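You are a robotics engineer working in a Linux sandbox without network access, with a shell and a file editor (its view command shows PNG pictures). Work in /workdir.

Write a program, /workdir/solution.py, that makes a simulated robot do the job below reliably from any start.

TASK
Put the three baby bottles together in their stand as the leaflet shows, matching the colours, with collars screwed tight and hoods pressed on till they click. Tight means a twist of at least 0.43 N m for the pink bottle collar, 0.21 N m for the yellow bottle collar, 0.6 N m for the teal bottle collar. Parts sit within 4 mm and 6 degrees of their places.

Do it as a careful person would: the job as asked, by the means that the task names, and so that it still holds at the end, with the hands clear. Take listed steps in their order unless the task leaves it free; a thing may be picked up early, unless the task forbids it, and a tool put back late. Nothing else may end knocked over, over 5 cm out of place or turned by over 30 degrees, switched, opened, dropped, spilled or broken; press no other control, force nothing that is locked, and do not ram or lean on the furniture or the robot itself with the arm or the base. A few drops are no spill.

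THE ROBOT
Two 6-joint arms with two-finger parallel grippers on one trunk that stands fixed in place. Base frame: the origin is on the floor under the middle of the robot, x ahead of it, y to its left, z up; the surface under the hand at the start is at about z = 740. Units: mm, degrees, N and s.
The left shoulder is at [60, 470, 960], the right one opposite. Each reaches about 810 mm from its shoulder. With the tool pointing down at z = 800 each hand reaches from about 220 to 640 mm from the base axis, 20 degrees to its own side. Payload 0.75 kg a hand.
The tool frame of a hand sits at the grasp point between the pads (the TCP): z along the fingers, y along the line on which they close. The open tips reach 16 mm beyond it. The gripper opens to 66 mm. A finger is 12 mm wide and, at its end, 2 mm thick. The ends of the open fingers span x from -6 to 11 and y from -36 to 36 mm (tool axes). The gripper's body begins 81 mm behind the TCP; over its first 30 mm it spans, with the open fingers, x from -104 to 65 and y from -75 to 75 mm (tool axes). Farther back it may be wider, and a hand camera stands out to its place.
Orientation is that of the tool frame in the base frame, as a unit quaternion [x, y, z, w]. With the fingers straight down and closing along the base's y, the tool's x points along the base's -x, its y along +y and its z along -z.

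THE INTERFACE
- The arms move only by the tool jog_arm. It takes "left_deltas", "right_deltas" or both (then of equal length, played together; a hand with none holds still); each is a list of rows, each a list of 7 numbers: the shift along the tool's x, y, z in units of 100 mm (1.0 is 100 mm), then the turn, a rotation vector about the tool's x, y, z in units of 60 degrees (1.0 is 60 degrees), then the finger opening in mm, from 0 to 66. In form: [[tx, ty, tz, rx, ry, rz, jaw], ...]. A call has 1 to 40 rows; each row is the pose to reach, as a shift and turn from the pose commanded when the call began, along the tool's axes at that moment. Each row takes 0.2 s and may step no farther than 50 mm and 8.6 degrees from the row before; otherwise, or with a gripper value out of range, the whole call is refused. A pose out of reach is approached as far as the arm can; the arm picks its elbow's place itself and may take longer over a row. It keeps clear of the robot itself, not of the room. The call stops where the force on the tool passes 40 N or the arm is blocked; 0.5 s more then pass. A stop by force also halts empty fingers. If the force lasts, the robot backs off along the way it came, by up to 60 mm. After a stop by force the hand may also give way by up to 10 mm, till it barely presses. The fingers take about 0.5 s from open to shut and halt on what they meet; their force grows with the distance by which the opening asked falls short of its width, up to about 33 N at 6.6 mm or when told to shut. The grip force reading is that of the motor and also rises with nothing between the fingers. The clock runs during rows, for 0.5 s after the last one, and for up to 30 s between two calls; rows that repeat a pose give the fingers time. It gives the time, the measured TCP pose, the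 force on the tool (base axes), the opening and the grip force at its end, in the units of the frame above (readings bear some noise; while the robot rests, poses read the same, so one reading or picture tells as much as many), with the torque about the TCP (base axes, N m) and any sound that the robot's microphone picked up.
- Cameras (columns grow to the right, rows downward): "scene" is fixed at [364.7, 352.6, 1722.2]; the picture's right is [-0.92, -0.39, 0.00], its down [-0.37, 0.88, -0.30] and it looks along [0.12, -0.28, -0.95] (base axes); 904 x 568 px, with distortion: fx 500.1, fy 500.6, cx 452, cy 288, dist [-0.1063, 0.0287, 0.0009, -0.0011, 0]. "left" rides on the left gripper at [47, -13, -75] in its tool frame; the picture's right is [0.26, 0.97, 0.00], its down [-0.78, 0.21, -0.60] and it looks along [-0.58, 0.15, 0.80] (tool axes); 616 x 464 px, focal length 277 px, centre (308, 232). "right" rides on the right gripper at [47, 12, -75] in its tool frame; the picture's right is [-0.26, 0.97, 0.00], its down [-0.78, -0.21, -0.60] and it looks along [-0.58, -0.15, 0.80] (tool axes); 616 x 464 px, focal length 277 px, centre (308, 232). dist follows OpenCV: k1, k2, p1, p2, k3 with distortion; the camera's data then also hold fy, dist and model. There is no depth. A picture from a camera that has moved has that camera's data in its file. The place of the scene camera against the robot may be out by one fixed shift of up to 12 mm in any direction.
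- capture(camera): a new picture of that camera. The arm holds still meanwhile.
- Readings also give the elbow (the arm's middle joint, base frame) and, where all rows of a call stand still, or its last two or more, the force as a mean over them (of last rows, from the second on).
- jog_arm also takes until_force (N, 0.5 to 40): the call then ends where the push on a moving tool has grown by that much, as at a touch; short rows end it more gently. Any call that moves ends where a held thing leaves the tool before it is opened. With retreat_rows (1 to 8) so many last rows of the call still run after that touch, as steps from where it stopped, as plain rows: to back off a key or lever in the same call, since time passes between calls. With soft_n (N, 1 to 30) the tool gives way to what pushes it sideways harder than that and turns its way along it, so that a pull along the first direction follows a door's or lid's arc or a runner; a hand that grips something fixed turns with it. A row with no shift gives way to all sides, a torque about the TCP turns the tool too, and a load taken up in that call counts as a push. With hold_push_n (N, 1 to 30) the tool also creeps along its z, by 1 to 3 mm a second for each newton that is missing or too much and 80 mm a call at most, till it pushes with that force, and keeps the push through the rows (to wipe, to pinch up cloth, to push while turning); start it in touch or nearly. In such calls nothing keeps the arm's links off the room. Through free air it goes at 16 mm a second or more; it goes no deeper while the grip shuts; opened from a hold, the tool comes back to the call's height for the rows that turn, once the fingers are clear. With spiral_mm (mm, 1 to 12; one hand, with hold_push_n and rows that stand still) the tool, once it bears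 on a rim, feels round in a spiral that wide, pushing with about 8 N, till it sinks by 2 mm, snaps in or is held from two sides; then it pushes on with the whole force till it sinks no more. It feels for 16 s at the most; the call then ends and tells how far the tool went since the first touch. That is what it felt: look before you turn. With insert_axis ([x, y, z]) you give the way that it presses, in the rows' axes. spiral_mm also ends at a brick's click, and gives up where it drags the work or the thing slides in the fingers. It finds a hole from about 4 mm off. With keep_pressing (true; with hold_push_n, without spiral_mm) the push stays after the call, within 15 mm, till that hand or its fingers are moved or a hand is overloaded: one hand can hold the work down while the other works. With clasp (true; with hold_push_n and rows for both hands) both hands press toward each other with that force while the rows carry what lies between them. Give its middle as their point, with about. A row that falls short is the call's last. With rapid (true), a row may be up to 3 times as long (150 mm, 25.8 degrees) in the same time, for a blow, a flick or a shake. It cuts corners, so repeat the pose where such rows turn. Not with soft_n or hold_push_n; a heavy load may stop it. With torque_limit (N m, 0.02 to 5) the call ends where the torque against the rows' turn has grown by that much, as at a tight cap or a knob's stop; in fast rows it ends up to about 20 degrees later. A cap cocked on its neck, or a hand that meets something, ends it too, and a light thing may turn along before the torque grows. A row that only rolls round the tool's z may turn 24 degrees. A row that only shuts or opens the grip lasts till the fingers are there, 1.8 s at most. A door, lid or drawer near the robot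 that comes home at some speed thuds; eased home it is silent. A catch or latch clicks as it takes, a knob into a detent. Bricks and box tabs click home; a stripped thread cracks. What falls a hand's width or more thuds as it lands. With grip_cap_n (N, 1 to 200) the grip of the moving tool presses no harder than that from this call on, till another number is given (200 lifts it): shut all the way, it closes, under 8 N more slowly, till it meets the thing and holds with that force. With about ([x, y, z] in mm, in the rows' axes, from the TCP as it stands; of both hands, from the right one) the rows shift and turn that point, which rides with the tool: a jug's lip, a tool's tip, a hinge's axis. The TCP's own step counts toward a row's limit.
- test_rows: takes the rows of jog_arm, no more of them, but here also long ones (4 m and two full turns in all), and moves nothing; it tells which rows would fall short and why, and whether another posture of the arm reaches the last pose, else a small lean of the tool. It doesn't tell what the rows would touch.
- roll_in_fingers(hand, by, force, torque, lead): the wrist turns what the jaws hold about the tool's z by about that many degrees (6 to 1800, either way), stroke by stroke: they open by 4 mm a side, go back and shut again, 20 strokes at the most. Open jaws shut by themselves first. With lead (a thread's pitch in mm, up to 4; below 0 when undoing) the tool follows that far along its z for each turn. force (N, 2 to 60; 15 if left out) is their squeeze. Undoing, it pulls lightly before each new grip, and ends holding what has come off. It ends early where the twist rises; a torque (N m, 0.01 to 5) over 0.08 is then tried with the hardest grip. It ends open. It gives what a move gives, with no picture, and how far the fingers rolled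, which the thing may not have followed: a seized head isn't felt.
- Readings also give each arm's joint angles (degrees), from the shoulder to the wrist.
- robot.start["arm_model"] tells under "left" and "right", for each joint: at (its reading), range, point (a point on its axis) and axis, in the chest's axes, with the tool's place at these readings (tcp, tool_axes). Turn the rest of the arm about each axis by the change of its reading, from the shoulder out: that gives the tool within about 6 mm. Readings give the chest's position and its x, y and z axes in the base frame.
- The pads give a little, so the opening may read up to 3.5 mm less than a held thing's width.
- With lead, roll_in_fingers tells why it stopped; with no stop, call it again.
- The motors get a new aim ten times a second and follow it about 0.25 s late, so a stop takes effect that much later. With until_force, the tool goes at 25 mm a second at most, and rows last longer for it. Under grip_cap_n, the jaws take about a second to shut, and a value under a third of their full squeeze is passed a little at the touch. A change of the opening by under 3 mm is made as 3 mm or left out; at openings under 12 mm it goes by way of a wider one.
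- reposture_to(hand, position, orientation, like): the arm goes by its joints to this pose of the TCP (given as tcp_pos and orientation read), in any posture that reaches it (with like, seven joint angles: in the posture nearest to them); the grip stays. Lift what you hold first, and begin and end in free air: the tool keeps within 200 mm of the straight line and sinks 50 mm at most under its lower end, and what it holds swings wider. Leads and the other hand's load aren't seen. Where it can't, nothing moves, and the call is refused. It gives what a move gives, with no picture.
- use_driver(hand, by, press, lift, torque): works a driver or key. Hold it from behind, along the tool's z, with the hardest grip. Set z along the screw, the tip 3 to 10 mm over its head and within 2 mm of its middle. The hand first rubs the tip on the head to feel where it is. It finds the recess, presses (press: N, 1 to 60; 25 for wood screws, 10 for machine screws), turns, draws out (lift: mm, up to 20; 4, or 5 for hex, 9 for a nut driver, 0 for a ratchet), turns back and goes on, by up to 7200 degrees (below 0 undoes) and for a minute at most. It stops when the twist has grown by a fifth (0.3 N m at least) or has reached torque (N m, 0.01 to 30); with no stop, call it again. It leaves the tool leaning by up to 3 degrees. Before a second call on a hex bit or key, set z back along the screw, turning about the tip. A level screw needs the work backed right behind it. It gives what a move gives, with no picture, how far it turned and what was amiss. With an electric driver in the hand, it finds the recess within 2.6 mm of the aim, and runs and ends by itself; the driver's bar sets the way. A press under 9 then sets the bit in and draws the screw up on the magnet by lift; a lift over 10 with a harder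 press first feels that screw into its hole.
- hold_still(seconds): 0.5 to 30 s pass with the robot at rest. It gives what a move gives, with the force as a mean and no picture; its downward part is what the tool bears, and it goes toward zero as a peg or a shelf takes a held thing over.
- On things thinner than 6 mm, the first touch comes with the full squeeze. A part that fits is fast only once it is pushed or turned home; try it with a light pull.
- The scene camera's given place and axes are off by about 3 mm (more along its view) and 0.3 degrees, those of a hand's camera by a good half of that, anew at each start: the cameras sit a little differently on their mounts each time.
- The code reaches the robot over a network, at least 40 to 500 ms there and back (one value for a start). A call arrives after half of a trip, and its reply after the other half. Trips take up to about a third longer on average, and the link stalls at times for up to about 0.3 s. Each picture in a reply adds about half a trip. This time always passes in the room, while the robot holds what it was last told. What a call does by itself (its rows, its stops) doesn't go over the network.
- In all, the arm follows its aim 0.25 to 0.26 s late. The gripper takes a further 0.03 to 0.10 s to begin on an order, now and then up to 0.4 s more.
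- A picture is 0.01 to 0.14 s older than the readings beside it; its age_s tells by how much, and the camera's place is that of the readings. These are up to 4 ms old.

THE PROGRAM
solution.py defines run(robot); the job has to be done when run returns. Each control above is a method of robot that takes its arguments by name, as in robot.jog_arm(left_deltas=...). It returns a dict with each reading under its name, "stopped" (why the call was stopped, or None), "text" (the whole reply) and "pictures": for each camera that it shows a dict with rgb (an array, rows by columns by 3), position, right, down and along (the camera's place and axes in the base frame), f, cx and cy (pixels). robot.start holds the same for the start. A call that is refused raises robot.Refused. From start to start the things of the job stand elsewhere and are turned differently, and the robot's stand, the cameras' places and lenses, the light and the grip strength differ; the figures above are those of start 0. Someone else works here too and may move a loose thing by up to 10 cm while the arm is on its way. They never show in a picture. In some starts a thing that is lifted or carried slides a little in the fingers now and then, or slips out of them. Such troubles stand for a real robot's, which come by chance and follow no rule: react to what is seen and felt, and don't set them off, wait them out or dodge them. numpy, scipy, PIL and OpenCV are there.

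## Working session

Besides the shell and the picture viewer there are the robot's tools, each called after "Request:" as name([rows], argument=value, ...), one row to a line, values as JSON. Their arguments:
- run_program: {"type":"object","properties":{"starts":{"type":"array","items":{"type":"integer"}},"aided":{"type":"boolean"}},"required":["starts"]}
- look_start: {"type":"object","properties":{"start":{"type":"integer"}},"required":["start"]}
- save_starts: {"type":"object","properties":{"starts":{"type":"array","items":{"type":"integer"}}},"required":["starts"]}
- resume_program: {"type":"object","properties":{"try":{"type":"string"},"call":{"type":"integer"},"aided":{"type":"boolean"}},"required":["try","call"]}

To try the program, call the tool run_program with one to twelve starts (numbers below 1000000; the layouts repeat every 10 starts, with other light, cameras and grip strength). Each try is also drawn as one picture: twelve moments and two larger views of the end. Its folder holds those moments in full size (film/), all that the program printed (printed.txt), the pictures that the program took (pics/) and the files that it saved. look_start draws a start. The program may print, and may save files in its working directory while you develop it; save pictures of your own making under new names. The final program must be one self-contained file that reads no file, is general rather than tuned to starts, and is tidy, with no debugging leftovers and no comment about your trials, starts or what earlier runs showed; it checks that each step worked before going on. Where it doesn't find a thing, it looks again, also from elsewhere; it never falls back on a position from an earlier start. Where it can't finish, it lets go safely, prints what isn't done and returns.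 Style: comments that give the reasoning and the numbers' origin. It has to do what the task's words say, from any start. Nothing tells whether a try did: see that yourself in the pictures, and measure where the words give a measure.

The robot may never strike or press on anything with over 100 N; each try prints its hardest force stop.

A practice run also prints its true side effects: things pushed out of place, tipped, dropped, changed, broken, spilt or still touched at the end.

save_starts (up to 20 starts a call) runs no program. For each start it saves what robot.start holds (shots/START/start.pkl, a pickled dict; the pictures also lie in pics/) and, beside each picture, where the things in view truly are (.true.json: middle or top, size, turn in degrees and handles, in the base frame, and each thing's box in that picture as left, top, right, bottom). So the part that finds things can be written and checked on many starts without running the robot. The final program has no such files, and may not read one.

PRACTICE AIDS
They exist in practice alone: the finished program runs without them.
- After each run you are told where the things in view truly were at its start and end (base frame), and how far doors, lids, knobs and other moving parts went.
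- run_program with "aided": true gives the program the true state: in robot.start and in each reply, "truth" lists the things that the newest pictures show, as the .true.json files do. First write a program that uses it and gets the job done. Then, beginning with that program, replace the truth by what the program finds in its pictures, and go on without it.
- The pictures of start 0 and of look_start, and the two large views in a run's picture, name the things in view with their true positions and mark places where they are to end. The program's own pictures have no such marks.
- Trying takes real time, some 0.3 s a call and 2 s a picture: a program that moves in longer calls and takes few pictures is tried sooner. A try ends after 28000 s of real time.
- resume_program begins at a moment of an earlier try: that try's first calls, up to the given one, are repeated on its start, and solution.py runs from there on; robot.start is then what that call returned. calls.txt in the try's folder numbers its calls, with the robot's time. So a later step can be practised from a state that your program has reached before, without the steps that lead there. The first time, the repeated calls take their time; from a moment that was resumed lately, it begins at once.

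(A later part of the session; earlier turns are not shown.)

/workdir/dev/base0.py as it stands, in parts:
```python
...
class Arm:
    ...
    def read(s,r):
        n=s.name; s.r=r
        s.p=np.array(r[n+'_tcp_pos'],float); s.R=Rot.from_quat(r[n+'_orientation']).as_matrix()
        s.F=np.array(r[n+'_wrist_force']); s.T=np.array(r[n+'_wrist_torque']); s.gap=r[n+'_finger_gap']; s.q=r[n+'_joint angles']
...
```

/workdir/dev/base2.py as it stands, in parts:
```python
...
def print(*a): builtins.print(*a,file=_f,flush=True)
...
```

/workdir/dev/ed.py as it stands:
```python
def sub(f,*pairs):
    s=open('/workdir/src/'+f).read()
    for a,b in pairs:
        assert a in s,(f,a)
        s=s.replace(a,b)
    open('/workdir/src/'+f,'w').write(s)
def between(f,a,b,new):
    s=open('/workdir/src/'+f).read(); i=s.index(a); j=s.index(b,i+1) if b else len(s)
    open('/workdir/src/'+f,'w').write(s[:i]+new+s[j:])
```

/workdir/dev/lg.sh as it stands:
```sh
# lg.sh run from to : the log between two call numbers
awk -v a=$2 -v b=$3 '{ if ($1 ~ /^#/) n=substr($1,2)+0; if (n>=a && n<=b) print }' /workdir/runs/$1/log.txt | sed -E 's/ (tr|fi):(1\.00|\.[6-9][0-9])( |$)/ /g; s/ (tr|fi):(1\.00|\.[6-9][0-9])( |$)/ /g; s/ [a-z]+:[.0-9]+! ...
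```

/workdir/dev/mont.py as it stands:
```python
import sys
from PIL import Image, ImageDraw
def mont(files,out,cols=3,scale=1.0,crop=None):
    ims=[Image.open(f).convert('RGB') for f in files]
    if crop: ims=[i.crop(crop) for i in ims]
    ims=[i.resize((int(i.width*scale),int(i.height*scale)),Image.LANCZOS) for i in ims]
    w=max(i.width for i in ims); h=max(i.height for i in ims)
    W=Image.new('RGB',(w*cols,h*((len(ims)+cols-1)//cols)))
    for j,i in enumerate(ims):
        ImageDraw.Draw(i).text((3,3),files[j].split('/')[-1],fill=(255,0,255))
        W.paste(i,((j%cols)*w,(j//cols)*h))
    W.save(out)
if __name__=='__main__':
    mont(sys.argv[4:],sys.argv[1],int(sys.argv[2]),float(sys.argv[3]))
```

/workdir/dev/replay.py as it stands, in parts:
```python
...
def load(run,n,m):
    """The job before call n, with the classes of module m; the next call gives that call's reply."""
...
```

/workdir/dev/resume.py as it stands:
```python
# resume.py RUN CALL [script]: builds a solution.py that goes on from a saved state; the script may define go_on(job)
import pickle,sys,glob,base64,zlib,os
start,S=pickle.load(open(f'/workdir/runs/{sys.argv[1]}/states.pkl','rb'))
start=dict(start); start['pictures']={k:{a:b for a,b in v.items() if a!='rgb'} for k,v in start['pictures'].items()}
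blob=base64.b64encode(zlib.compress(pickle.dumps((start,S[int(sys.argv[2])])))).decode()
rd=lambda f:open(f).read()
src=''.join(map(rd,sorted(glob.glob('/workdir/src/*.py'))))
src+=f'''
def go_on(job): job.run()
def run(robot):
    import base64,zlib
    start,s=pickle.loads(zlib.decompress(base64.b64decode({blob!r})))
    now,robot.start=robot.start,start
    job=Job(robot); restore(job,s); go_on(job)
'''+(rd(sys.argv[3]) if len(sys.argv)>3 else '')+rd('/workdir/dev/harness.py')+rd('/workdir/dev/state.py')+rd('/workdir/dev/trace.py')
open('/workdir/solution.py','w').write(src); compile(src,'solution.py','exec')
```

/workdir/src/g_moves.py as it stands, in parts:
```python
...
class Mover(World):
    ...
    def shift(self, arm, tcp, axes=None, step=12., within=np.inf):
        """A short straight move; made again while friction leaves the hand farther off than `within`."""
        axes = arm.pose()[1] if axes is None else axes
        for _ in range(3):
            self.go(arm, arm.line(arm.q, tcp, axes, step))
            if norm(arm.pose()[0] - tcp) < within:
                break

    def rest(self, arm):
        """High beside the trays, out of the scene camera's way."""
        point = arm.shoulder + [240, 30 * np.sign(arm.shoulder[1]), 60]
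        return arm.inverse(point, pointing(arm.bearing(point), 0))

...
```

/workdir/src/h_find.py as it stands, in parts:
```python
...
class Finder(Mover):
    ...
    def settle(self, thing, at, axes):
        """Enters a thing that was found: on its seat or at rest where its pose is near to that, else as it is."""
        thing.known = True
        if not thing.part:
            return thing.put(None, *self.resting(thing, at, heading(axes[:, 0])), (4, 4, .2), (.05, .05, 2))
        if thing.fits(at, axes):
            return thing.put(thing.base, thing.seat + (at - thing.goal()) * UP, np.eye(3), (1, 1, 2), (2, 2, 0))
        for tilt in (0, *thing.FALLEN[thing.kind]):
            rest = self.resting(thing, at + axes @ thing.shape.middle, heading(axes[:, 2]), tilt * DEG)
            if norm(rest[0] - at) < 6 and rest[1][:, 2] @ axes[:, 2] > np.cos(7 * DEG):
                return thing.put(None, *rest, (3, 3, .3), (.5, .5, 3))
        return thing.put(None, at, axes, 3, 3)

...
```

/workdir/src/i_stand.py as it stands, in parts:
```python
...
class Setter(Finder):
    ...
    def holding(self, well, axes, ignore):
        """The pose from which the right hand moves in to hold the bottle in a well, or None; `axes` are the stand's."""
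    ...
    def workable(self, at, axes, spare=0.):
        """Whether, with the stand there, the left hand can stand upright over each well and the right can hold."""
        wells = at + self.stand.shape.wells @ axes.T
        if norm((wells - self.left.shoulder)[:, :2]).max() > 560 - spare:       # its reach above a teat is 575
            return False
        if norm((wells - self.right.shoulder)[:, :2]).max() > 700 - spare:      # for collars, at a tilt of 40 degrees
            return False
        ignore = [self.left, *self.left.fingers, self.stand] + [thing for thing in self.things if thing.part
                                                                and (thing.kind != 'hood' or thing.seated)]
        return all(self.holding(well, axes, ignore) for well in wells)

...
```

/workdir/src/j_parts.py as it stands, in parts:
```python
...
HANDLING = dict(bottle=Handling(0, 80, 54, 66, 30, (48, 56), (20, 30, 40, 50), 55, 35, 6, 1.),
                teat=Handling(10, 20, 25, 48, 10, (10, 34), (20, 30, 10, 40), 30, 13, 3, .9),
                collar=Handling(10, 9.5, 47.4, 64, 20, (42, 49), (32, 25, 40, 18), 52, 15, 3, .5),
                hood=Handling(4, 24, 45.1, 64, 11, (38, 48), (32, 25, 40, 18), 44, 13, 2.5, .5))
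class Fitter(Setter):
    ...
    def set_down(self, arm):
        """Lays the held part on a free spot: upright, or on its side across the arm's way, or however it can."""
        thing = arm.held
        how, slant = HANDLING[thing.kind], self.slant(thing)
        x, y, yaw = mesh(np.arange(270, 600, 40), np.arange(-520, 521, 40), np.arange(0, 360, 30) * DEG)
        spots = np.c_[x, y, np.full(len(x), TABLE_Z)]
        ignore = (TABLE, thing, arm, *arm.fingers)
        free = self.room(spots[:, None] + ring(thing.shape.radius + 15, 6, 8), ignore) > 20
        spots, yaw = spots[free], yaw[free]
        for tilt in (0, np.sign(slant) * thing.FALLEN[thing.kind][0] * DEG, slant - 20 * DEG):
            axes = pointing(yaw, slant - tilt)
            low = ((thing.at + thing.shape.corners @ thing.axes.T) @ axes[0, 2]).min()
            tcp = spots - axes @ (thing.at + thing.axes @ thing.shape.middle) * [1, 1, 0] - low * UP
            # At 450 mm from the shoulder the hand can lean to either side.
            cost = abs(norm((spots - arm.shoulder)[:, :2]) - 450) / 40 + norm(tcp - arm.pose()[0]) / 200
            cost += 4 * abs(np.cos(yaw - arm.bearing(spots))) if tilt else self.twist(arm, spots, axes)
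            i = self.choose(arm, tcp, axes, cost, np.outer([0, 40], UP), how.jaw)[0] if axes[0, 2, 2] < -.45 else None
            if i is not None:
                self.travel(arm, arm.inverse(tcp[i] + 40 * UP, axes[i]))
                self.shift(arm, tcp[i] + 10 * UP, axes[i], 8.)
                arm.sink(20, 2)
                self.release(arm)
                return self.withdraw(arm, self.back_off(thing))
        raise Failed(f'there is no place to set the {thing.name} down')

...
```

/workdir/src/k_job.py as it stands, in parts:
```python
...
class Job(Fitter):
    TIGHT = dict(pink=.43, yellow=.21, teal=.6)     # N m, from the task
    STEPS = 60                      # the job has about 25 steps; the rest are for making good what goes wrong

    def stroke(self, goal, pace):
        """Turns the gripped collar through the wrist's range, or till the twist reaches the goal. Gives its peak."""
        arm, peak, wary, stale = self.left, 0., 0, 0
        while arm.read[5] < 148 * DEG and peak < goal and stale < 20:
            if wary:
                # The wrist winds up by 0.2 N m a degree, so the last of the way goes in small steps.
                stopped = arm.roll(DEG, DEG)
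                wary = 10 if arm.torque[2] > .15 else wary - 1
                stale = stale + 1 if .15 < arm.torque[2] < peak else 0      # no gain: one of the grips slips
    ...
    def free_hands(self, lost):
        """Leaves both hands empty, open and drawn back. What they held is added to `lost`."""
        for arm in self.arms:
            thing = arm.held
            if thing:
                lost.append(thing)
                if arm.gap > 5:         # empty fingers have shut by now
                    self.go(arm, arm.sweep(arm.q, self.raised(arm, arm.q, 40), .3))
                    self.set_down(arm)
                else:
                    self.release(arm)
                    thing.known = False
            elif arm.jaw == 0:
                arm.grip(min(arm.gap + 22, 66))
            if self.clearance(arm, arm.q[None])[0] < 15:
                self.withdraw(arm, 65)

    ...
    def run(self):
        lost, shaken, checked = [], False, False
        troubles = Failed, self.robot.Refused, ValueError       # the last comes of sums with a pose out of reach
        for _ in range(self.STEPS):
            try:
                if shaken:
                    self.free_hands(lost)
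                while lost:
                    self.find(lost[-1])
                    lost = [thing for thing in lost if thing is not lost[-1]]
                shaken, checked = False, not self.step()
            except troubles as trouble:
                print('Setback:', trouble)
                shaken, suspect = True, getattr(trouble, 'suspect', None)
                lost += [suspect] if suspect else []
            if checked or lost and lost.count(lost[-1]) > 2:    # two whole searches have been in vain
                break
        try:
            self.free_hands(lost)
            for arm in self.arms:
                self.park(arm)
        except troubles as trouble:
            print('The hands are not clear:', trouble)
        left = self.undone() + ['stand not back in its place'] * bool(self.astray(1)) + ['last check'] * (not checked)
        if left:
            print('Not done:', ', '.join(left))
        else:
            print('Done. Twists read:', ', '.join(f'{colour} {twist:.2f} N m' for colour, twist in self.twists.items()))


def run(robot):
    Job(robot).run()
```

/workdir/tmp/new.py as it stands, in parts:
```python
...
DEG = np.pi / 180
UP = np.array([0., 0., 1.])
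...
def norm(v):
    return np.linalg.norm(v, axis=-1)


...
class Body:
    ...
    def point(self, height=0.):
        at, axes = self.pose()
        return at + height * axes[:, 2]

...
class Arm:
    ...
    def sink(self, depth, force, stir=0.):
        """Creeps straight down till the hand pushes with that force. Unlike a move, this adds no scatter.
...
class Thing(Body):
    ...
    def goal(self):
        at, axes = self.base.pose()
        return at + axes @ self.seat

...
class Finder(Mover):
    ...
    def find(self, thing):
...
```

```bash
cd /workdir && python3 - <<'E'
exec(open('dev/ed.py').read())
sub('h_find.py',("< 6 and rest[1][:, 2] @ axes[:, 2] > np.cos(7 * DEG)","< 8 and rest[1][:, 2] @ axes[:, 2] > np.cos(12 * DEG)"))
E
sh dev/lg.sh 033_start7 47 63 200 | cut -c1-150; sh dev/lg.sh 033_start8 56 63 200 | cut -c1-150; cd runs; python3 ../dev/mont.py /workdir/tmp/m.png 4 0.6 033_start7/ov/05[78].jpg 033_start8/ov/06[12].jpg
```

```text
#47 look left 0.2s pb:.89(-3.9,4.7,3.0)<87.0/90> tb:.92 te:.69 te:.83 te:.90
#48 R t=122 n=20 (287.8,-111.4,1037.5) q6=-38 F(-3,-4,1) T(-0.18,0.13,0.10) gap 65.9 
== take left pink bottle #48
#49 L t=125 n=8 (459.9,120.8,836.1) q6=-93 F(5,-7,-4) T(0.14,-0.02,0.19) gap 65.9 
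#50 look left 0.2s st:.94(-0.6,5.2,0.1) pb:.85(-2.7,5.0,0.8)<88.7/90> te:.93 te:.89
#51 L t=128 n=10 (502.7,115.3,786.3) q6=-95 F(-5,5,3) T(0.14,-0.02,0.18) gap 65.9 
#52 look left 0.1s st:.85(-1.1,5.4,0.1) pb:.87(-2.0,5.0,0.3)<89.6/90> te:.93 
#53 L t=130 n=4 (515.9,113.5,771.1) q6=-94 F(-6,6,4) T(0.10,-0.01,0.18) gap 65.9 
#54 L t=132 n=3 (517.3,112.8,770.7) q6=-94 F(-4,4,6) T(0.07,-0.07,0.03) gap 52.2 cap30 
#55 L t=134 n=6 (517.6,112.3,805.4) q6=-86 F(7,-6,-7) T(-0.13,-0.01,-0.14) gap 52.2 
== put left pink bottle #55
#56 L t=142 n=35 (261.2,101.9,875.1) q6=13 F(-6,12,0) T(0.17,0.03,0.04) gap 52.1 
#57 look left 0.2s st:.67(-1.1,5.3,0.1)(-0.0,4.4,1.8)<0.6/2> te:.73
#58 look right 0.2s st:.78(-1.0,5.3,0.1) te:.98 te:.98 yb:.88(0.0,4.4,1.8)<0.6/2>
!! FAILED put the pink bottle is not in the fingers as it was
== free_hands #58
#59 L t=145 n=6 (252.5,121.0,909.7) q6=13 F(6,-12,-2) T(-0.24,-0.12,-0.04) gap 52.1 
== set_down left pink bottle #59
#60 L t=148 n=10 (392.2,239.0,855.2) q6=-4 F(-10,7,1) T(0.15,0.21,-0.03) gap 52.1 
#61 L t=150 n=5 (391.4,239.1,825.0) q6=-4 F(-5,3,2) T(0.17,0.15,-0.02) gap 52.1 
#62 L t=155 n=24 (391.0,239.5,818.1) q6=-4 F(-7,4,4) T(0.14,0.12,-0.05) gap 52.1 {'hold_push_n': 2} 
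#63 L t=157 n=3 (391.0,239.5,818.1) q6=-4 F(-8,5,0) T(-0.15,-0.19,0.00) gap 65.9 cap200 
#56 L t=128 n=3 (334.0,273.5,769.3) q6=-6 F(-2,1,5) T(0.20,0.15,-0.06) gap 51.8 cap30 
#57 L t=129 n=6 (334.2,272.9,804.8) q6=-15 F(4,-2,-7) T(-0.17,-0.09,0.02) gap 51.8 
== put left pink bottle #57
#58 L t=131 n=5 (355.5,274.1,863.6) q6=-45 F(-5,3,1) T(-0.16,-0.03,-0.14) gap 51.8 
#59 L leap t=133 (427.4,273.9,871.7) dq (0.3,-1.0,0.6,0.8,-0.6,-0.6) 
#60 L t=138 n=24 (259.5,107.5,875.7) q6=-0 F(-6,12,0) T(0.13,0.04,-0.01) gap 51.8 
#61 look left 0.2s st:.85(-4.7,-3.5,0.1) te:.78(-5.0,-3.1,0.9) te:.68
#62 look right 0.1s st:.87(-4.5,-3.5,0.1)(-4.9,-3.2,0.9)
!! FAILED put the pink bottle is not in the fingers as it was
== free_hands #62
#63 L t=140 n=6 (255.8,115.8,909.7) q6=-0 F(7,-12,-2) T(-0.23,-0.05,0.05) gap 51.8 
== set_down left pink bottle #63
```

View /workdir/tmp/m.png

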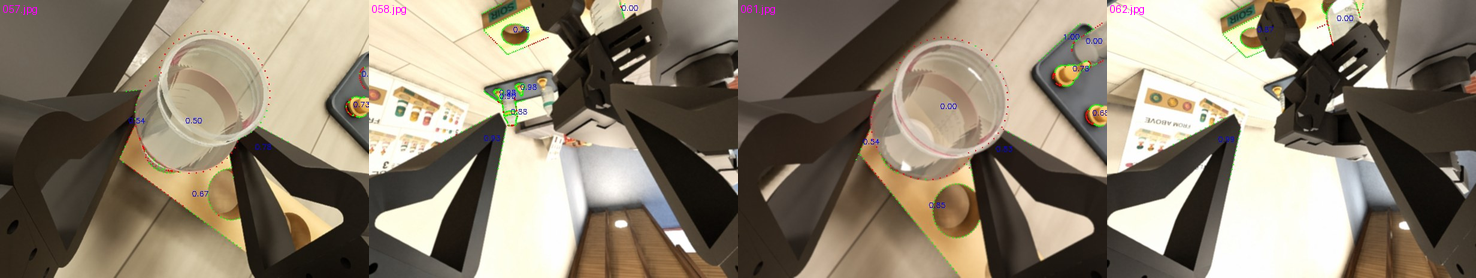

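```bash
cd /workdir && python3 - <<'E'
exec(open('dev/ed.py').read())
sub('j_parts.py',("""                self.shift(arm, tcp[i] + 10 * UP, axes[i], 8.)
                arm.sink(20, 2)
""","""                self.shift(arm, tcp[i] + 25 * UP, axes[i], 8.)      # it may hang lower than believed
                arm.sink(35, 2)
"""))
sub('k_job.py',("""                if arm.gap > 5:         # empty fingers have shut by now
""","""                # Empty fingers have shut by now; over the seat they may have caught what the part was to go on.
                how = HANDLING[thing.kind]
                least = how.gaps[0] if norm(thing.point() - thing.goal()) < how.hover + 10 else 5
                if arm.gap > least:
"""))
E
cat > tmp/go.py <<'E'
def go_on(job):
    job.find(job.hoods['pink']); job.find(job.collars['teal']); job.run()
E
python3 dev/resume.py 033_start7 415 tmp/go.py
```

```text
(no output)
```

Request:
resume_program(try="033_start7", call=415, aided=true)

```text
start 7: the program ran to its end; ended at 1236 s after 121 calls; force stops 0; side effects: none; picture: runs/034_start7/film.png
truly, at the start (base frame, mm): wooden bottle stand middle [521.0, 39.0, 758.0], turned -102.0 degrees; pink baby bottle middle [631.0, 350.0, 804.0], turned -111.0 degrees; bottle teat middle [522.0, 301.0, 766.0], turned -111.0 degrees; yellow baby bottle middle [711.0, 320.0, 804.0], turned -86.0 degrees; bottle teat middle [602.0, 271.0, 766.0], turned -111.0 degrees; teal baby bottle middle [552.0, 380.0, 804.0], turned -61.0 degrees; bottle teat middle [681.0, 241.0, 766.0], turned -111.0 degrees; pink bottle collar middle [593.0, -229.0, 755.0], turned -80.0 degrees; pink bottle hood middle [440.0, -337.0, 766.0], turned -80.0 degrees; yellow bottle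 collar middle [426.0, -258.0, 755.0], turned -80.0 degrees; yellow bottle hood middle [523.0, -322.0, 766.0], turned -80.0 degrees; teal bottle collar middle [510.0, -243.0, 755.0], turned -80.0 degrees; teal bottle hood middle [607.0, -307.0, 766.0], turned -80.0 degrees; drying tray middle [517.0, -283.0, 747.0], turned -80.0 degrees
truly, at the end (base frame, mm): wooden bottle stand middle [354.0, 101.0, 758.0], turned -19.0 degrees; pink baby bottle middle [272.0, 130.0, 805.0], turned 172.0 degrees; bottle teat middle [272.0, 130.0, 878.0], turned -130.0 degrees; yellow baby bottle middle [355.0, 101.0, 805.0], turned 91.0 degrees; bottle teat middle [436.0, 72.0, 878.0], turned -152.0 degrees; teal baby bottle middle [437.0, 73.0, 805.0], turned 70.0 degrees; bottle teat middle [355.0, 102.0, 878.0], turned -152.0 degrees; pink bottle collar middle [272.0, 130.0, 869.0], turned -2.0 degrees; pink bottle hood middle [261.0, -33.0, 761.0], turned 123.0 degrees; yellow bottle collar middle [355.0, 101.0, 869.0], turned 23.0 degrees; yellow bottle hood middle [523.0, -322.0, 766.0], turned -80.0 degrees; teal bottle collar middle [437.0, 73.0, 869.0], turned -95.0 degrees; teal bottle hood middle [607.0, -307.0, 766.0], turned -80.0 degrees; drying tray middle [517.0, -283.0, 747.0], turned -80.0 degrees
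Setback: the teal collar is not where it was
Setback: the pink bottle cannot be held
Setback: the pink bottle cannot be held
Setback: the pink bottle cannot be held
Setback: the pink bottle cannot be held
Setback: the pink bottle cannot be held
Setback: the pink bottle cannot be held
Setback: the pink bottle cannot be held
Setback: the pink bottle cannot be held
Setback: the pink bottle cannot be held
Setback: the pink bottle cannot be held
Setback: the pink bottle cannot be held
Setback: the pink bottle cannot be held
Setback: the pink bottle cannot be held
Setback: the pink bottle cannot be held
Setback: the pink bottle cannot be held
Setback: the pink bottle cannot be held
Setback: the pink bottle cannot be held
Setback: the pink bottle cannot be held
Setback: the pink bottle cannot be held
Setback: the pink bottle cannot be held
Setback: the pink bottle cannot be held
Setback: the pink bottle cannot be held
Setback: the pink bottle cannot be held
Setback: the pink bottle cannot be held
Setback: the pink bottle cannot be held
Setback: the pink bottle cannot be held
Setback: the pink bottle cannot be held
Setback: the pink bottle cannot be held
Setback: the pink bottle cannot be held
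Setback: the pink bottle cannot be held
Setback: the pink bottle cannot be held
Setback: the pink bottle cannot be held
Setback: the pink bottle cannot be held
Setback: the pink bottle cannot be held
Setback: the pink bottle cannot be held
Setback: the pink bottle cannot be held
Setback: the pink bottle cannot be held
Setback: the pink bottle cannot be held
Setback: the pink bottle cannot be held
Setback: the pink bottle cannot be held
Setback: the pink bottle cannot be held
Setback: the pink bottle cannot be held
Setback: the pink bottle cannot be held
Setback: the pink bottle cannot be held
Setback: the pink bottle cannot be held
Setback: the pink bottle cannot be held
Setback: the pink bottle cannot be held
Setback: the pink bottle cannot be held
Setback: the pink bottle cannot be held
Setback: the pink bottle cannot be held
Setback: the pink bottle cannot be held
Setback: the pink bottle cannot be held
Setback: the pink bottle cannot be held
Setback: the pink bottle cannot be held
Not done: pink hood not seated, yellow hood not seated, teal hood not seated, pink collar not tight, yellow collar not tight, teal collar not tight, pink hood not clicked, yellow hood not clicked, teal hood not clicked, stand not back in its place, last check
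```

```bash
cd /workdir; python3 - <<'E'
import pickle,numpy as np
st,calls=pickle.load(open(f'/workdir/runs/034_start7/calls.pkl','rb')); last={}
for i,(n,kw,r) in enumerate(calls):
    for t in r.get('truth') or []:
        if t['name'] in('wooden bottle stand','teal bottle collar') and n=='capture':
            p=np.r_[t['centre'],t['tilt']]
            if t['name'] not in last or abs(p-last[t['name']]).max()>3: print(i+1,t['name'][-6:],p.round(1),t['yaw']); last[t['name']]=p
E
sh dev/lg.sh 034_start7 14 121 200 | grep -v "look" | cut -c1-110 | head -100
```

```text
3  stand [348.  81. 758.   0.] -12.0
3 collar [ 541. -126.  750.  180.] 140.0
32  stand [351.  98. 758.   0.] -21.0
64 collar [ 348. -127.  750.  180.] 54.0
70 collar [ 281. -147.  750.  180.] 57.0
90 collar [ 318. -117.  763.   90.] 52.0
105 collar [437.  73. 924.   2.] -95.0
108 collar [437.  73. 884.   1.] -95.0
111 collar [438.  74. 869.   1.] -95.0
#15 R t=926 n=15 (526.4,-224.0,930.7) q6=-67 F(-9,-2,-1) T(0.02,-0.19,-0.08) gap 64.0 
== shunt left pink bottle #17
#18 R t=934 n=18 (299.5,-500.9,1017.7) q6=-2 F(6,-0,2) T(0.02,-0.21,0.03) gap 64.0 
#19 L t=938 n=16 (495.7,438.3,905.9) q6=-4 F(2,-1,2) T(0.07,0.13,0.16) gap 65.7 
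#20 L leap t=939 (501.0,348.9,876.1) dq (0.0,-1.2,-0.5,-1.2,0.5,1.0) 
#21 L t=943 n=15 (274.9,173.9,819.9) q6=-10 F(2,-1,2) T(0.24,-0.04,0.03) gap 65.7 
#24 L t=947 n=10 (262.7,106.4,803.8) q6=-11 F(-3,4,4) T(-0.18,0.04,-0.12) gap 65.7 
#25 L t=949 n=3 (263.7,106.1,804.1) q6=-11 F(-2,1,4) T(0.03,0.02,-0.03) gap 51.5 cap200 
#26 L t=956 n=32 (271.1,138.3,804.4) q6=-9 F(2,-6,-5) T(0.13,-0.01,0.05) gap 51.5 
#27 L t=958 n=3 (271.1,138.4,804.4) q6=-9 F(-1,-0,1) T(0.22,-0.06,-0.01) gap 65.5 cap200 
#28 L t=960 n=7 (283.1,205.2,822.8) q6=-10 F(4,-1,-7) T(0.24,-0.08,0.08) gap 65.5 
#29 L t=964 n=16 (417.4,203.7,932.1) q6=-8 F(2,3,-5) T(-0.14,-0.09,-0.12) gap 65.5 
#30 L leap t=966 (387.7,219.7,941.3) dq (0.1,0.7,0.3,-0.5,-0.1,0.5) 
#31 L t=968 n=8 (285.4,216.2,969.1) q6=5 F(0,0,-6) T(-0.11,-0.15,-0.02) gap 65.5 
== shunt right teal bottle #33
#34 L t=976 n=14 (299.5,500.6,1019.1) q6=-2 F(1,1,-5) T(0.03,-0.22,-0.02) gap 65.5 
#35 R t=980 n=17 (571.5,-322.0,931.8) q6=15 F(-6,-2,2) T(-0.14,0.14,-0.11) gap 64.0 
#36 R leap t=981 (572.9,-196.3,906.4) dq (-0.1,-1.4,0.5,1.9,0.3,-1.8) 
#37 R t=984 n=11 (421.4,1.5,821.0) q6=26 F(-5,-3,4) T(-0.17,-0.03,-0.10) gap 64.0 
#40 R t=988 n=10 (435.0,67.1,805.2) q6=32 F(-6,-6,4) T(0.21,0.02,0.11) gap 64.0 
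#41 R t=989 n=2 (435.0,66.7,803.7) q6=32 F(0,1,2) T(0.03,-0.06,0.08) gap 64.0 
#42 R t=991 n=3 (434.8,66.9,803.6) q6=32 F(-1,-1,5) T(-0.18,-0.13,-0.08) gap 51.7 cap200 
#43 R t=998 n=32 (438.6,75.2,803.9) q6=34 F(-6,-10,6) T(0.07,-0.05,0.11) gap 51.7 
#44 R t=999 n=3 (438.0,75.6,802.3) q6=34 F(-6,-6,4) T(-0.02,-0.06,0.10) gap 65.7 cap200 
#45 R t=1002 n=7 (426.2,8.0,822.9) q6=28 F(5,5,-6) T(-0.21,0.02,-0.17) gap 65.7 
#46 R t=1004 n=9 (461.0,16.1,921.5) q6=23 F(1,-0,-5) T(0.17,-0.02,0.08) gap 65.7 
#47 R leap t=1006 (435.6,4.8,924.7) dq (-0.2,1.0,0.4,0.6,-0.3,-0.8) 
#48 R t=1008 n=8 (305.7,-9.5,971.4) q6=-4 F(0,-0,-6) T(0.18,-0.15,0.03) gap 65.7 
== take right teal collar #50
#51 R t=1016 n=16 (523.7,-152.0,805.7) q6=-66 F(0,0,3) T(-0.04,0.18,0.12) gap 65.7 
#53 R t=1018 n=6 (534.7,-134.0,777.7) q6=-67 F(-7,-4,3) T(-0.03,0.17,0.11) gap 65.7 
#55 R t=1020 n=4 (540.5,-123.9,761.1) q6=-65 F(-6,-4,4) T(0.01,0.23,0.10) gap 65.7 
#56 R t=1023 n=3 (541.4,-123.0,761.8) q6=-66 F(-5,-2,2) T(-0.02,0.03,0.09) gap 46.0 cap20 
#57 R t=1025 n=6 (540.0,-124.8,795.4) q6=-61 F(8,4,-4) T(0.04,0.08,0.04) gap 46.0 
== set_down right teal collar #57
#58 R t=1032 n=22 (350.9,-120.8,803.4) q6=103 F(4,7,-5) T(0.22,0.00,0.06) gap 46.0 
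#59 R t=1033 n=3 (351.5,-121.5,792.0) q6=103 F(2,3,3) T(-0.20,0.11,-0.07) gap 46.0 
#60 R t=1042 n=39 (351.7,-121.7,765.9) q6=106 F(-1,-1,6) T(-0.21,0.05,-0.15) gap 46.0 {'hold_push_n': 2} 
#61 R t=1043 n=3 (350.9,-123.1,762.7) q6=106 F(-2,-4,2) T(0.14,-0.04,0.06) gap 63.8 cap200 
#62 R t=1045 n=7 (334.3,-115.2,815.0) q6=103 F(-0,-1,-5) T(0.18,-0.05,0.12) gap 63.8 
== find teal collar #62
#63 R t=1048 n=11 (265.1,-163.8,939.4) q6=52 F(3,6,-1) T(-0.23,0.05,-0.07) gap 63.8 
#65 R t=1054 n=16 (359.5,-223.7,933.4) q6=-79 F(-5,-2,-0) T(-0.02,-0.05,0.00) gap 63.8 
#68 R t=1063 n=21 (300.5,-500.2,1019.0) q6=-2 F(6,-1,1) T(0.01,-0.26,0.03) gap 63.8 
== take left teal collar #68
#69 L t=1071 n=33 (336.3,-89.0,807.9) q6=23 F(1,-4,3) T(0.21,0.13,-0.10) gap 65.5 
!! FAILED take the teal collar is not where it was
== free_hands #70
== find teal collar #70
#71 L t=1079 n=34 (300.4,499.6,1019.7) q6=-2 F(6,-1,1) T(-0.04,-0.23,0.00) gap 65.5 
#72 R t=1084 n=18 (264.7,-164.5,937.3) q6=52 F(1,-0,4) T(-0.16,0.08,-0.10) gap 63.8 
#74 R t=1090 n=16 (299.7,-211.7,945.2) q6=-65 F(-5,-4,-1) T(0.11,-0.17,-0.03) gap 63.8 
== take right teal collar #76
#77 R t=1098 n=16 (309.8,-108.2,797.8) q6=3 F(-8,-11,2) T(0.22,-0.09,-0.02) gap 63.8 
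#79 R t=1100 n=6 (292.6,-127.7,765.1) q6=2 F(7,10,-5) T(-0.22,0.08,0.00) gap 63.8 
#81 R t=1102 n=3 (286.1,-136.9,754.9) q6=2 F(7,10,-3) T(-0.11,0.16,-0.01) gap 63.8 
#82 R t=1104 n=3 (284.7,-136.3,754.9) q6=3 F(2,2,0) T(0.20,-0.06,-0.01) gap 46.2 cap20 
#83 R t=1106 n=6 (283.7,-138.0,784.6) q6=3 F(6,8,-4) T(0.18,-0.10,-0.03) gap 46.2 
== set_down right teal collar #83
#84 R t=1112 n=26 (313.0,-122.1,809.9) q6=-137 F(7,5,-4) T(-0.07,0.16,0.16) gap 46.2 
#85 R t=1114 n=3 (314.7,-121.1,798.5) q6=-138 F(-6,-4,3) T(-0.08,0.15,0.15) gap 46.2 
#86 R t=1122 n=39 (315.1,-121.5,771.5) q6=-141 F(-6,-5,6) T(-0.05,0.13,0.18) gap 46.2 {'hold_push_n': 2} 
#87 R t=1124 n=3 (316.1,-121.1,770.4) q6=-141 F(-6,-4,4) T(0.00,0.15,0.01) gap 64.2 cap200 
#88 R t=1126 n=6 (349.8,-143.4,805.6) q6=-139 F(-2,-1,-6) T(0.10,-0.19,-0.15) gap 64.2 
== find teal collar #88
#89 R t=1133 n=31 (231.2,-165.3,952.9) q6=52 F(3,6,1) T(-0.21,0.08,-0.09) gap 64.2 
#91 R t=1138 n=15 (341.1,-219.4,935.8) q6=-80 F(-4,-3,-0) T(-0.04,-0.03,0.00) gap 64.2 
#94 L t=1147 n=21 (333.2,310.8,1035.1) q6=91 F(0,1,3) T(0.00,0.16,-0.17) gap 65.5 
== take right teal collar #94
#95 R t=1151 n=13 (302.7,-100.2,827.7) q6=-73 F(-2,-7,1) T(0.23,-0.02,0.07) gap 64.2 
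#97 R t=1153 n=6 (309.9,-106.8,792.9) q6=-72 F(1,2,3) T(-0.20,0.10,-0.09) gap 64.2 
#99 R t=1155 n=4 (313.8,-109.1,773.8) q6=-71 F(1,2,3) T(-0.19,0.04,-0.09) gap 64.2 
#100 R t=1157 n=3 (314.0,-109.7,773.4) q6=-72 F(-1,-3,6) T(0.15,-0.03,0.01) gap 45.4 cap20 
#101 R t=1159 n=6 (314.3,-110.1,805.9) q6=-74 F(1,-0,-5) T(0.23,-0.06,0.07) gap 45.4 
== put right teal collar #101
#102 R t=1164 n=19 (444.0,11.5,926.4) q6=-4 F(-4,-6,3) T(-0.15,0.05,-0.17) gap 45.4 
#103 R leap t=1166 (446.0,52.8,978.8) dq (0.1,-1.5,0.3,-1.8,0.5,1.6) 
#104 R t=1168 n=9 (434.8,68.0,928.3) q6=37 F(-0,1,2) T(-0.20,-0.02,-0.09) gap 45.2 
#107 R t=1172 n=9 (434.6,67.5,889.0) q6=28 F(-5,-6,3) T(-0.18,0.01,-0.09) gap 45.2 
#110 R t=1177 n=14 (435.2,69.1,874.0) q6=25 F(-4,-7,6) T(-0.13,0.04,-0.06) gap 45.2 {'hold_push_n': 3} 
#113 R t=1180 n=3 (434.6,68.8,869.1) q6=25 F(-3,-5,4) T(-0.04,-0.01,-0.01) gap 64.2 cap200 
#114 R t=1182 n=6 (415.0,18.2,883.9) q6=21 F(5,6,-5) T(-0.22,0.04,-0.11) gap 64.2 
== tighten pink pink hood #116
#117 L t=1193 n=32 (271.7,136.3,924.4) q6=-130 F(-5,7,-2) T(-0.25,-0.09,-0.01) gap 61.6 
!! FAILED tighten the pink bottle cannot be held
== free_hands #117
== tighten pink pink hood #117
!! FAILED tighten the pink bottle cannot be held
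== free_hands #117
== tighten pink pink hood #117
!! FAILED tighten the pink bottle cannot be held
== free_hands #117
== tighten pink pink hood #117
!! FAILED tighten the pink bottle cannot be held
== free_hands #117
== tighten pink pink hood #117
!! FAILED tighten the pink bottle cannot be held
== free_hands #117
== tighten pink pink hood #117
!! FAILED tighten the pink bottle cannot be held
```

```bash
cd /workdir && export OMP_NUM_THREADS=1 && python3 - <<'E'
exec(open('dev/ed.py').read())
sub('i_stand.py',("        return all(self.holding(well, axes, ignore) for well in wells)","        return len(self.twists) == 3 or all(self.holding(well, axes, ignore) for well in wells)"))
sub('k_job.py',("lost, shaken, checked = [], False, False","lost, setbacks, shaken, checked = [], [], False, False"),
("""                shaken, suspect = True, getattr(trouble, 'suspect', None)
                lost += [suspect] if suspect else []
            if checked or lost and lost.count(lost[-1]) > 2:    # two whole searches have been in vain
""","""                setbacks.append(str(trouble))
                shaken, suspect = True, getattr(trouble, 'suspect', None)
                lost += [suspect] if suspect else []
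            if checked or shaken and setbacks.count(setbacks[-1]) > self.REPEATS:
"""),
("making good what goes wrong\n","making good what goes wrong\n    REPEATS = 5                     # how often it gets over the very same setback\n"))
E
sh dev/build.sh; python3 dev/dry.py 3 | tail -2
```

```text
   left pink bottle [-53.  46. 112.  10. -43.  -4.] head -60 tilt 64 shunt [-0. -0.  0.] 0 Done. Twists read: pink 1.00 N m, yellow 1.00 N m, teal 1.00 N m
3 {'rows': 1628} 11s
```

Request:
run_program(starts=[11,12,23,14,18,19], aided=true)

```text
start 11: the program ran to its end; ended at 1140 s after 547 calls; force stops 0; side effects: none; picture: runs/035_start11/film.png
truly, at the start (base frame, mm): wooden bottle stand middle [504.0, 103.0, 758.0], turned -75.0 degrees; pink baby bottle middle [676.0, 413.0, 804.0], turned -104.0 degrees; bottle teat middle [574.0, 351.0, 766.0], turned -104.0 degrees; yellow baby bottle middle [759.0, 393.0, 804.0], turned -79.0 degrees; bottle teat middle [657.0, 331.0, 766.0], turned -104.0 degrees; teal baby bottle middle [594.0, 433.0, 804.0], turned -54.0 degrees; bottle teat middle [739.0, 311.0, 766.0], turned -104.0 degrees; pink bottle collar middle [518.0, -113.0, 755.0], turned -101.0 degrees; pink bottle hood middle [337.0, -160.0, 766.0], turned -101.0 degrees; yellow bottle collar middle [351.0, -82.0, 755.0], turned -101.0 degrees; yellow bottle hood middle [420.0, -176.0, 766.0], turned -101.0 degrees; teal bottle collar middle [435.0, -97.0, 755.0], turned -101.0 degrees; teal bottle hood middle [504.0, -192.0, 766.0], turned -101.0 degrees; drying tray middle [427.0, -137.0, 747.0], turned -101.0 degrees
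truly, at the end (base frame, mm): wooden bottle stand middle [493.0, 109.0, 758.0], turned -76.0 degrees; pink baby bottle middle [473.0, 195.0, 805.0], turned -179.0 degrees; yellow baby bottle middle [493.0, 110.0, 805.0], turned 121.0 degrees; teal baby bottle middle [514.0, 23.0, 805.0], turned -150.0 degrees; pink bottle collar middle [473.0, 195.0, 863.0], turned -141.0 degrees; pink bottle hood middle [473.0, 195.0, 888.0], turned -151.0 degrees; yellow bottle collar middle [493.0, 110.0, 863.0], turned 121.0 degrees; yellow bottle hood middle [493.0, 110.0, 888.0], turned 167.0 degrees; teal bottle collar middle [514.0, 23.0, 863.0], turned 176.0 degrees; teal bottle hood middle [514.0, 23.0, 888.0], turned -94.0 degrees
Done. Twists read: pink 0.69 N m, yellow 0.48 N m, teal 0.82 N m

start 12: the program ran to its end; ended at 1144 s after 563 calls; force stops 0; side effects: none; picture: runs/035_start12/film.png
truly, at the start (base frame, mm): wooden bottle stand middle [465.0, 84.0, 758.0], turned -80.0 degrees; pink baby bottle middle [632.0, 397.0, 804.0], turned -106.0 degrees; bottle teat middle [526.0, 341.0, 766.0], turned -106.0 degrees; yellow baby bottle middle [713.0, 373.0, 804.0], turned -81.0 degrees; bottle teat middle [608.0, 316.0, 766.0], turned -106.0 degrees; teal baby bottle middle [550.0, 421.0, 804.0], turned -56.0 degrees; bottle teat middle [689.0, 292.0, 766.0], turned -106.0 degrees; pink bottle collar middle [653.0, -163.0, 755.0], turned -93.0 degrees; pink bottle hood middle [479.0, -234.0, 766.0], turned -93.0 degrees; yellow bottle collar middle [483.0, -154.0, 755.0], turned -93.0 degrees; yellow bottle hood middle [564.0, -239.0, 766.0], turned -93.0 degrees; teal bottle collar middle [568.0, -159.0, 755.0], turned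 -93.0 degrees; teal bottle hood middle [649.0, -243.0, 766.0], turned -93.0 degrees; drying tray middle [566.0, -199.0, 747.0], turned -93.0 degrees
truly, at the end (base frame, mm): wooden bottle stand middle [458.0, 84.0, 758.0], turned -78.0 degrees; pink baby bottle middle [441.0, 170.0, 805.0], turned 162.0 degrees; yellow baby bottle middle [460.0, 84.0, 805.0], turned 127.0 degrees; teal baby bottle middle [476.0, -2.0, 805.0], turned -151.0 degrees; pink bottle collar middle [441.0, 170.0, 863.0], turned -132.0 degrees; pink bottle hood middle [441.0, 170.0, 888.0], turned -125.0 degrees; yellow bottle collar middle [460.0, 84.0, 863.0], turned -119.0 degrees; yellow bottle hood middle [460.0, 84.0, 888.0], turned -158.0 degrees; teal bottle collar middle [476.0, -2.0, 863.0], turned -163.0 degrees; teal bottle hood middle [476.0, -2.0, 888.0], turned -110.0 degrees; drying tray middle [620.0, 359.0, 747.0], turned -106.0 degrees
Done. Twists read: pink 0.65 N m, yellow 0.49 N m, teal 0.82 N m

start 23: the program ran to its end; ended at 1150 s after 586 calls; force stops 0; side effects: none; picture: runs/035_start23/film.png
truly, at the start (base frame, mm): wooden bottle stand middle [544.0, 85.0, 758.0], turned -82.0 degrees; pink baby bottle middle [450.0, 420.0, 804.0], turned -77.0 degrees; bottle teat middle [386.0, 319.0, 766.0], turned -77.0 degrees; yellow baby bottle middle [533.0, 439.0, 804.0], turned -52.0 degrees; bottle teat middle [469.0, 338.0, 766.0], turned -77.0 degrees; teal baby bottle middle [367.0, 401.0, 804.0], turned -27.0 degrees; bottle teat middle [552.0, 357.0, 766.0], turned -77.0 degrees; pink bottle collar middle [625.0, -167.0, 755.0], turned -80.0 degrees; pink bottle hood middle [471.0, -274.0, 766.0], turned -80.0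 degrees; yellow bottle collar middle [457.0, -195.0, 755.0], turned -80.0 degrees; yellow bottle hood middle [555.0, -260.0, 766.0], turned -80.0 degrees; teal bottle collar middle [541.0, -181.0, 755.0], turned -80.0 degrees; teal bottle hood middle [638.0, -246.0, 766.0], turned -80.0 degrees; drying tray middle [459.0, 381.0, 747.0], turned -77.0 degrees; drying tray middle [548.0, -221.0, 747.0], turned -80.0 degrees
truly, at the end (base frame, mm): wooden bottle stand middle [534.0, 94.0, 758.0], turned -83.0 degrees; pink baby bottle middle [524.0, 181.0, 805.0], turned -172.0 degrees; yellow baby bottle middle [534.0, 95.0, 805.0], turned -177.0 degrees; teal baby bottle middle [543.0, 5.0, 805.0], turned -166.0 degrees; pink bottle collar middle [524.0, 181.0, 863.0], turned -85.0 degrees; pink bottle hood middle [524.0, 181.0, 888.0], turned 8.0 degrees; yellow bottle collar middle [534.0, 95.0, 863.0], turned 167.0 degrees; yellow bottle hood middle [534.0, 95.0, 888.0], turned -148.0 degrees; teal bottle collar middle [543.0, 5.0, 863.0], turned 164.0 degrees; teal bottle hood middle [543.0, 5.0, 888.0], turned -109.0 degrees; drying tray middle [459.0, 381.0, 747.0], turned -77.0 degrees
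Setback: the teat is not where it was
Setback: the pink collar cannot be reached
Setback: the yellow collar cannot be reached
Setback: the teal collar cannot be reached
Done. Twists read: pink 0.68 N m, yellow 0.61 N m, teal 0.87 N m

start 14: the program ran to its end; ended at 1050 s after 570 calls; force stops 0; side effects: none; picture: runs/035_start14/film.png
truly, at the start (base frame, mm): wooden bottle stand middle [589.0, 108.0, 758.0], turned -98.0 degrees; pink baby bottle middle [541.0, 413.0, 804.0], turned -102.0 degrees; bottle teat middle [440.0, 350.0, 766.0], turned -102.0 degrees; yellow baby bottle middle [624.0, 395.0, 804.0], turned -77.0 degrees; bottle teat middle [523.0, 331.0, 766.0], turned -102.0 degrees; teal baby bottle middle [458.0, 432.0, 804.0], turned -52.0 degrees; bottle teat middle [606.0, 313.0, 766.0], turned -102.0 degrees; pink bottle collar middle [653.0, -167.0, 755.0], turned -105.0 degrees; pink bottle hood middle [468.0, -199.0, 766.0], turned -105.0 degrees; yellow bottle collar middle [489.0, -122.0, 755.0], turned -105.0 degrees; yellow bottle hood middle [550.0, -222.0, 766.0], turned -105.0 degrees; teal bottle collar middle [571.0, -144.0, 755.0], turned -105.0 degrees; teal bottle hood middle [632.0, -244.0, 766.0], turned -105.0 degrees; drying tray middle [533.0, 374.0, 747.0], turned -102.0 degrees; drying tray middle [561.0, -183.0, 747.0], turned -105.0 degrees
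truly, at the end (base frame, mm): wooden bottle stand middle [582.0, 117.0, 758.0], turned -99.0 degrees; pink baby bottle middle [598.0, 204.0, 805.0], turned -178.0 degrees; yellow baby bottle middle [583.0, 118.0, 805.0], turned -143.0 degrees; teal baby bottle middle [567.0, 30.0, 805.0], turned 168.0 degrees; pink bottle collar middle [598.0, 204.0, 863.0], turned -108.0 degrees; pink bottle hood middle [598.0, 204.0, 888.0], turned -48.0 degrees; yellow bottle collar middle [583.0, 118.0, 863.0], turned -141.0 degrees; yellow bottle hood middle [583.0, 118.0, 888.0], turned -133.0 degrees; teal bottle collar middle [567.0, 30.0, 863.0], turned 162.0 degrees; teal bottle hood middle [567.0, 30.0, 888.0], turned -139.0 degrees; drying tray middle [533.0, 374.0, 747.0], turned -102.0 degrees
Done. Twists read: pink 0.72 N m, yellow 0.54 N m, teal 0.88 N m

start 18: the program ran to its end; ended at 1134 s after 524 calls; force stops 0; side effects: none; picture: runs/035_start18/film.png
truly, at the start (base frame, mm): wooden bottle stand middle [556.0, 125.0, 758.0], turned -107.0 degrees; pink baby bottle middle [482.0, 439.0, 804.0], turned -99.0 degrees; bottle teat middle [385.0, 370.0, 766.0], turned -99.0 degrees; yellow baby bottle middle [566.0, 426.0, 804.0], turned -74.0 degrees; bottle teat middle [469.0, 357.0, 766.0], turned -99.0 degrees; teal baby bottle middle [398.0, 453.0, 804.0], turned -49.0 degrees; bottle teat middle [552.0, 343.0, 766.0], turned -99.0 degrees; pink bottle collar middle [655.0, -164.0, 755.0], turned -102.0 degrees; pink bottle hood middle [472.0, -206.0, 766.0], turned -102.0 degrees; yellow bottle collar middle [489.0, -128.0, 755.0], turned -102.0 degrees; yellow bottle hood middle [555.0, -224.0, 766.0], turned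 -102.0 degrees; teal bottle collar middle [572.0, -146.0, 755.0], turned -102.0 degrees; teal bottle hood middle [638.0, -242.0, 766.0], turned -102.0 degrees; drying tray middle [563.0, -185.0, 747.0], turned -102.0 degrees; drying tray middle [476.0, 400.0, 747.0], turned -99.0 degrees
truly, at the end (base frame, mm): wooden bottle stand middle [560.0, 131.0, 758.0], turned -107.0 degrees; pink baby bottle middle [586.0, 214.0, 805.0], turned 171.0 degrees; yellow baby bottle middle [560.0, 132.0, 805.0], turned 121.0 degrees; teal baby bottle middle [533.0, 46.0, 805.0], turned 154.0 degrees; pink bottle collar middle [586.0, 214.0, 863.0], turned -96.0 degrees; pink bottle hood middle [586.0, 214.0, 888.0], turned -48.0 degrees; yellow bottle collar middle [560.0, 132.0, 863.0], turned -155.0 degrees; yellow bottle hood middle [560.0, 132.0, 888.0], turned -135.0 degrees; teal bottle collar middle [533.0, 46.0, 863.0], turned 164.0 degrees; teal bottle hood middle [533.0, 46.0, 888.0], turned -125.0 degrees; drying tray middle [476.0, 400.0, 747.0], turned -99.0 degrees
Done. Twists read: pink 0.67 N m, yellow 0.54 N m, teal 0.92 N m

start 19: the program ran to its end; ended at 104 s after 43 calls; force stops 0; side effects: none; picture: runs/035_start19/film.png
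truly, at the start (base frame, mm): wooden bottle stand middle [496.0, 23.0, 758.0], turned -128.0 degrees; pink baby bottle middle [592.0, 313.0, 804.0], turned -107.0 degrees; bottle teat middle [486.0, 258.0, 766.0], turned -107.0 degrees; yellow baby bottle middle [673.0, 288.0, 804.0], turned -82.0 degrees; bottle teat middle [567.0, 233.0, 766.0], turned -107.0 degrees; teal baby bottle middle [510.0, 338.0, 804.0], turned -57.0 degrees; bottle teat middle [648.0, 208.0, 766.0], turned -107.0 degrees; pink bottle collar middle [610.0, -231.0, 755.0], turned -90.0 degrees; pink bottle hood middle [441.0, -312.0, 766.0], turned -90.0 degrees; yellow bottle collar middle [440.0, -232.0, 755.0], turned -90.0 degrees; yellow bottle hood middle [526.0, -311.0, 766.0], turned -90.0 degrees; teal bottle collar middle [525.0, -231.0, 755.0], turned -90.0 degrees; teal bottle hood middle [611.0, -311.0, 766.0], turned -90.0 degrees; drying tray middle [525.0, -271.0, 747.0], turned -90.0 degrees
truly, at the end (base frame, mm): wooden bottle stand middle [496.0, 23.0, 758.0], turned -128.0 degrees; pink baby bottle middle [592.0, 313.0, 804.0], turned -107.0 degrees; bottle teat middle [486.0, 258.0, 766.0], turned -107.0 degrees; yellow baby bottle middle [673.0, 288.0, 804.0], turned -82.0 degrees; bottle teat middle [567.0, 233.0, 766.0], turned -107.0 degrees; teal baby bottle middle [510.0, 338.0, 804.0], turned -57.0 degrees; bottle teat middle [648.0, 208.0, 766.0], turned -107.0 degrees; pink bottle collar middle [610.0, -231.0, 755.0], turned -90.0 degrees; pink bottle hood middle [441.0, -312.0, 766.0], turned -90.0 degrees; yellow bottle collar middle [440.0, -232.0, 755.0], turned -90.0 degrees; yellow bottle hood middle [526.0, -311.0, 766.0], turned -90.0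 degrees; teal bottle collar middle [525.0, -231.0, 755.0], turned -90.0 degrees; teal bottle hood middle [611.0, -311.0, 766.0], turned -90.0 degrees; drying tray middle [525.0, -271.0, 747.0], turned -90.0 degrees
Setback: there is no way to bring the stand within reach of both hands
Setback: there is no way to bring the stand within reach of both hands
Setback: there is no way to bring the stand within reach of both hands
Setback: there is no way to bring the stand within reach of both hands
Setback: there is no way to bring the stand within reach of both hands
Setback: there is no way to bring the stand within reach of both hands
Not done: pink bottle not seated, yellow bottle not seated, teal bottle not seated, pink teat not seated, yellow teat not seated, teal teat not seated, pink collar not seated, yellow collar not seated, teal collar not seated, pink hood not seated, yellow hood not seated, teal hood not seated, pink collar not tight, yellow collar not tight, teal collar not tight, pink hood not clicked, yellow hood not clicked, teal hood not clicked, last check
```

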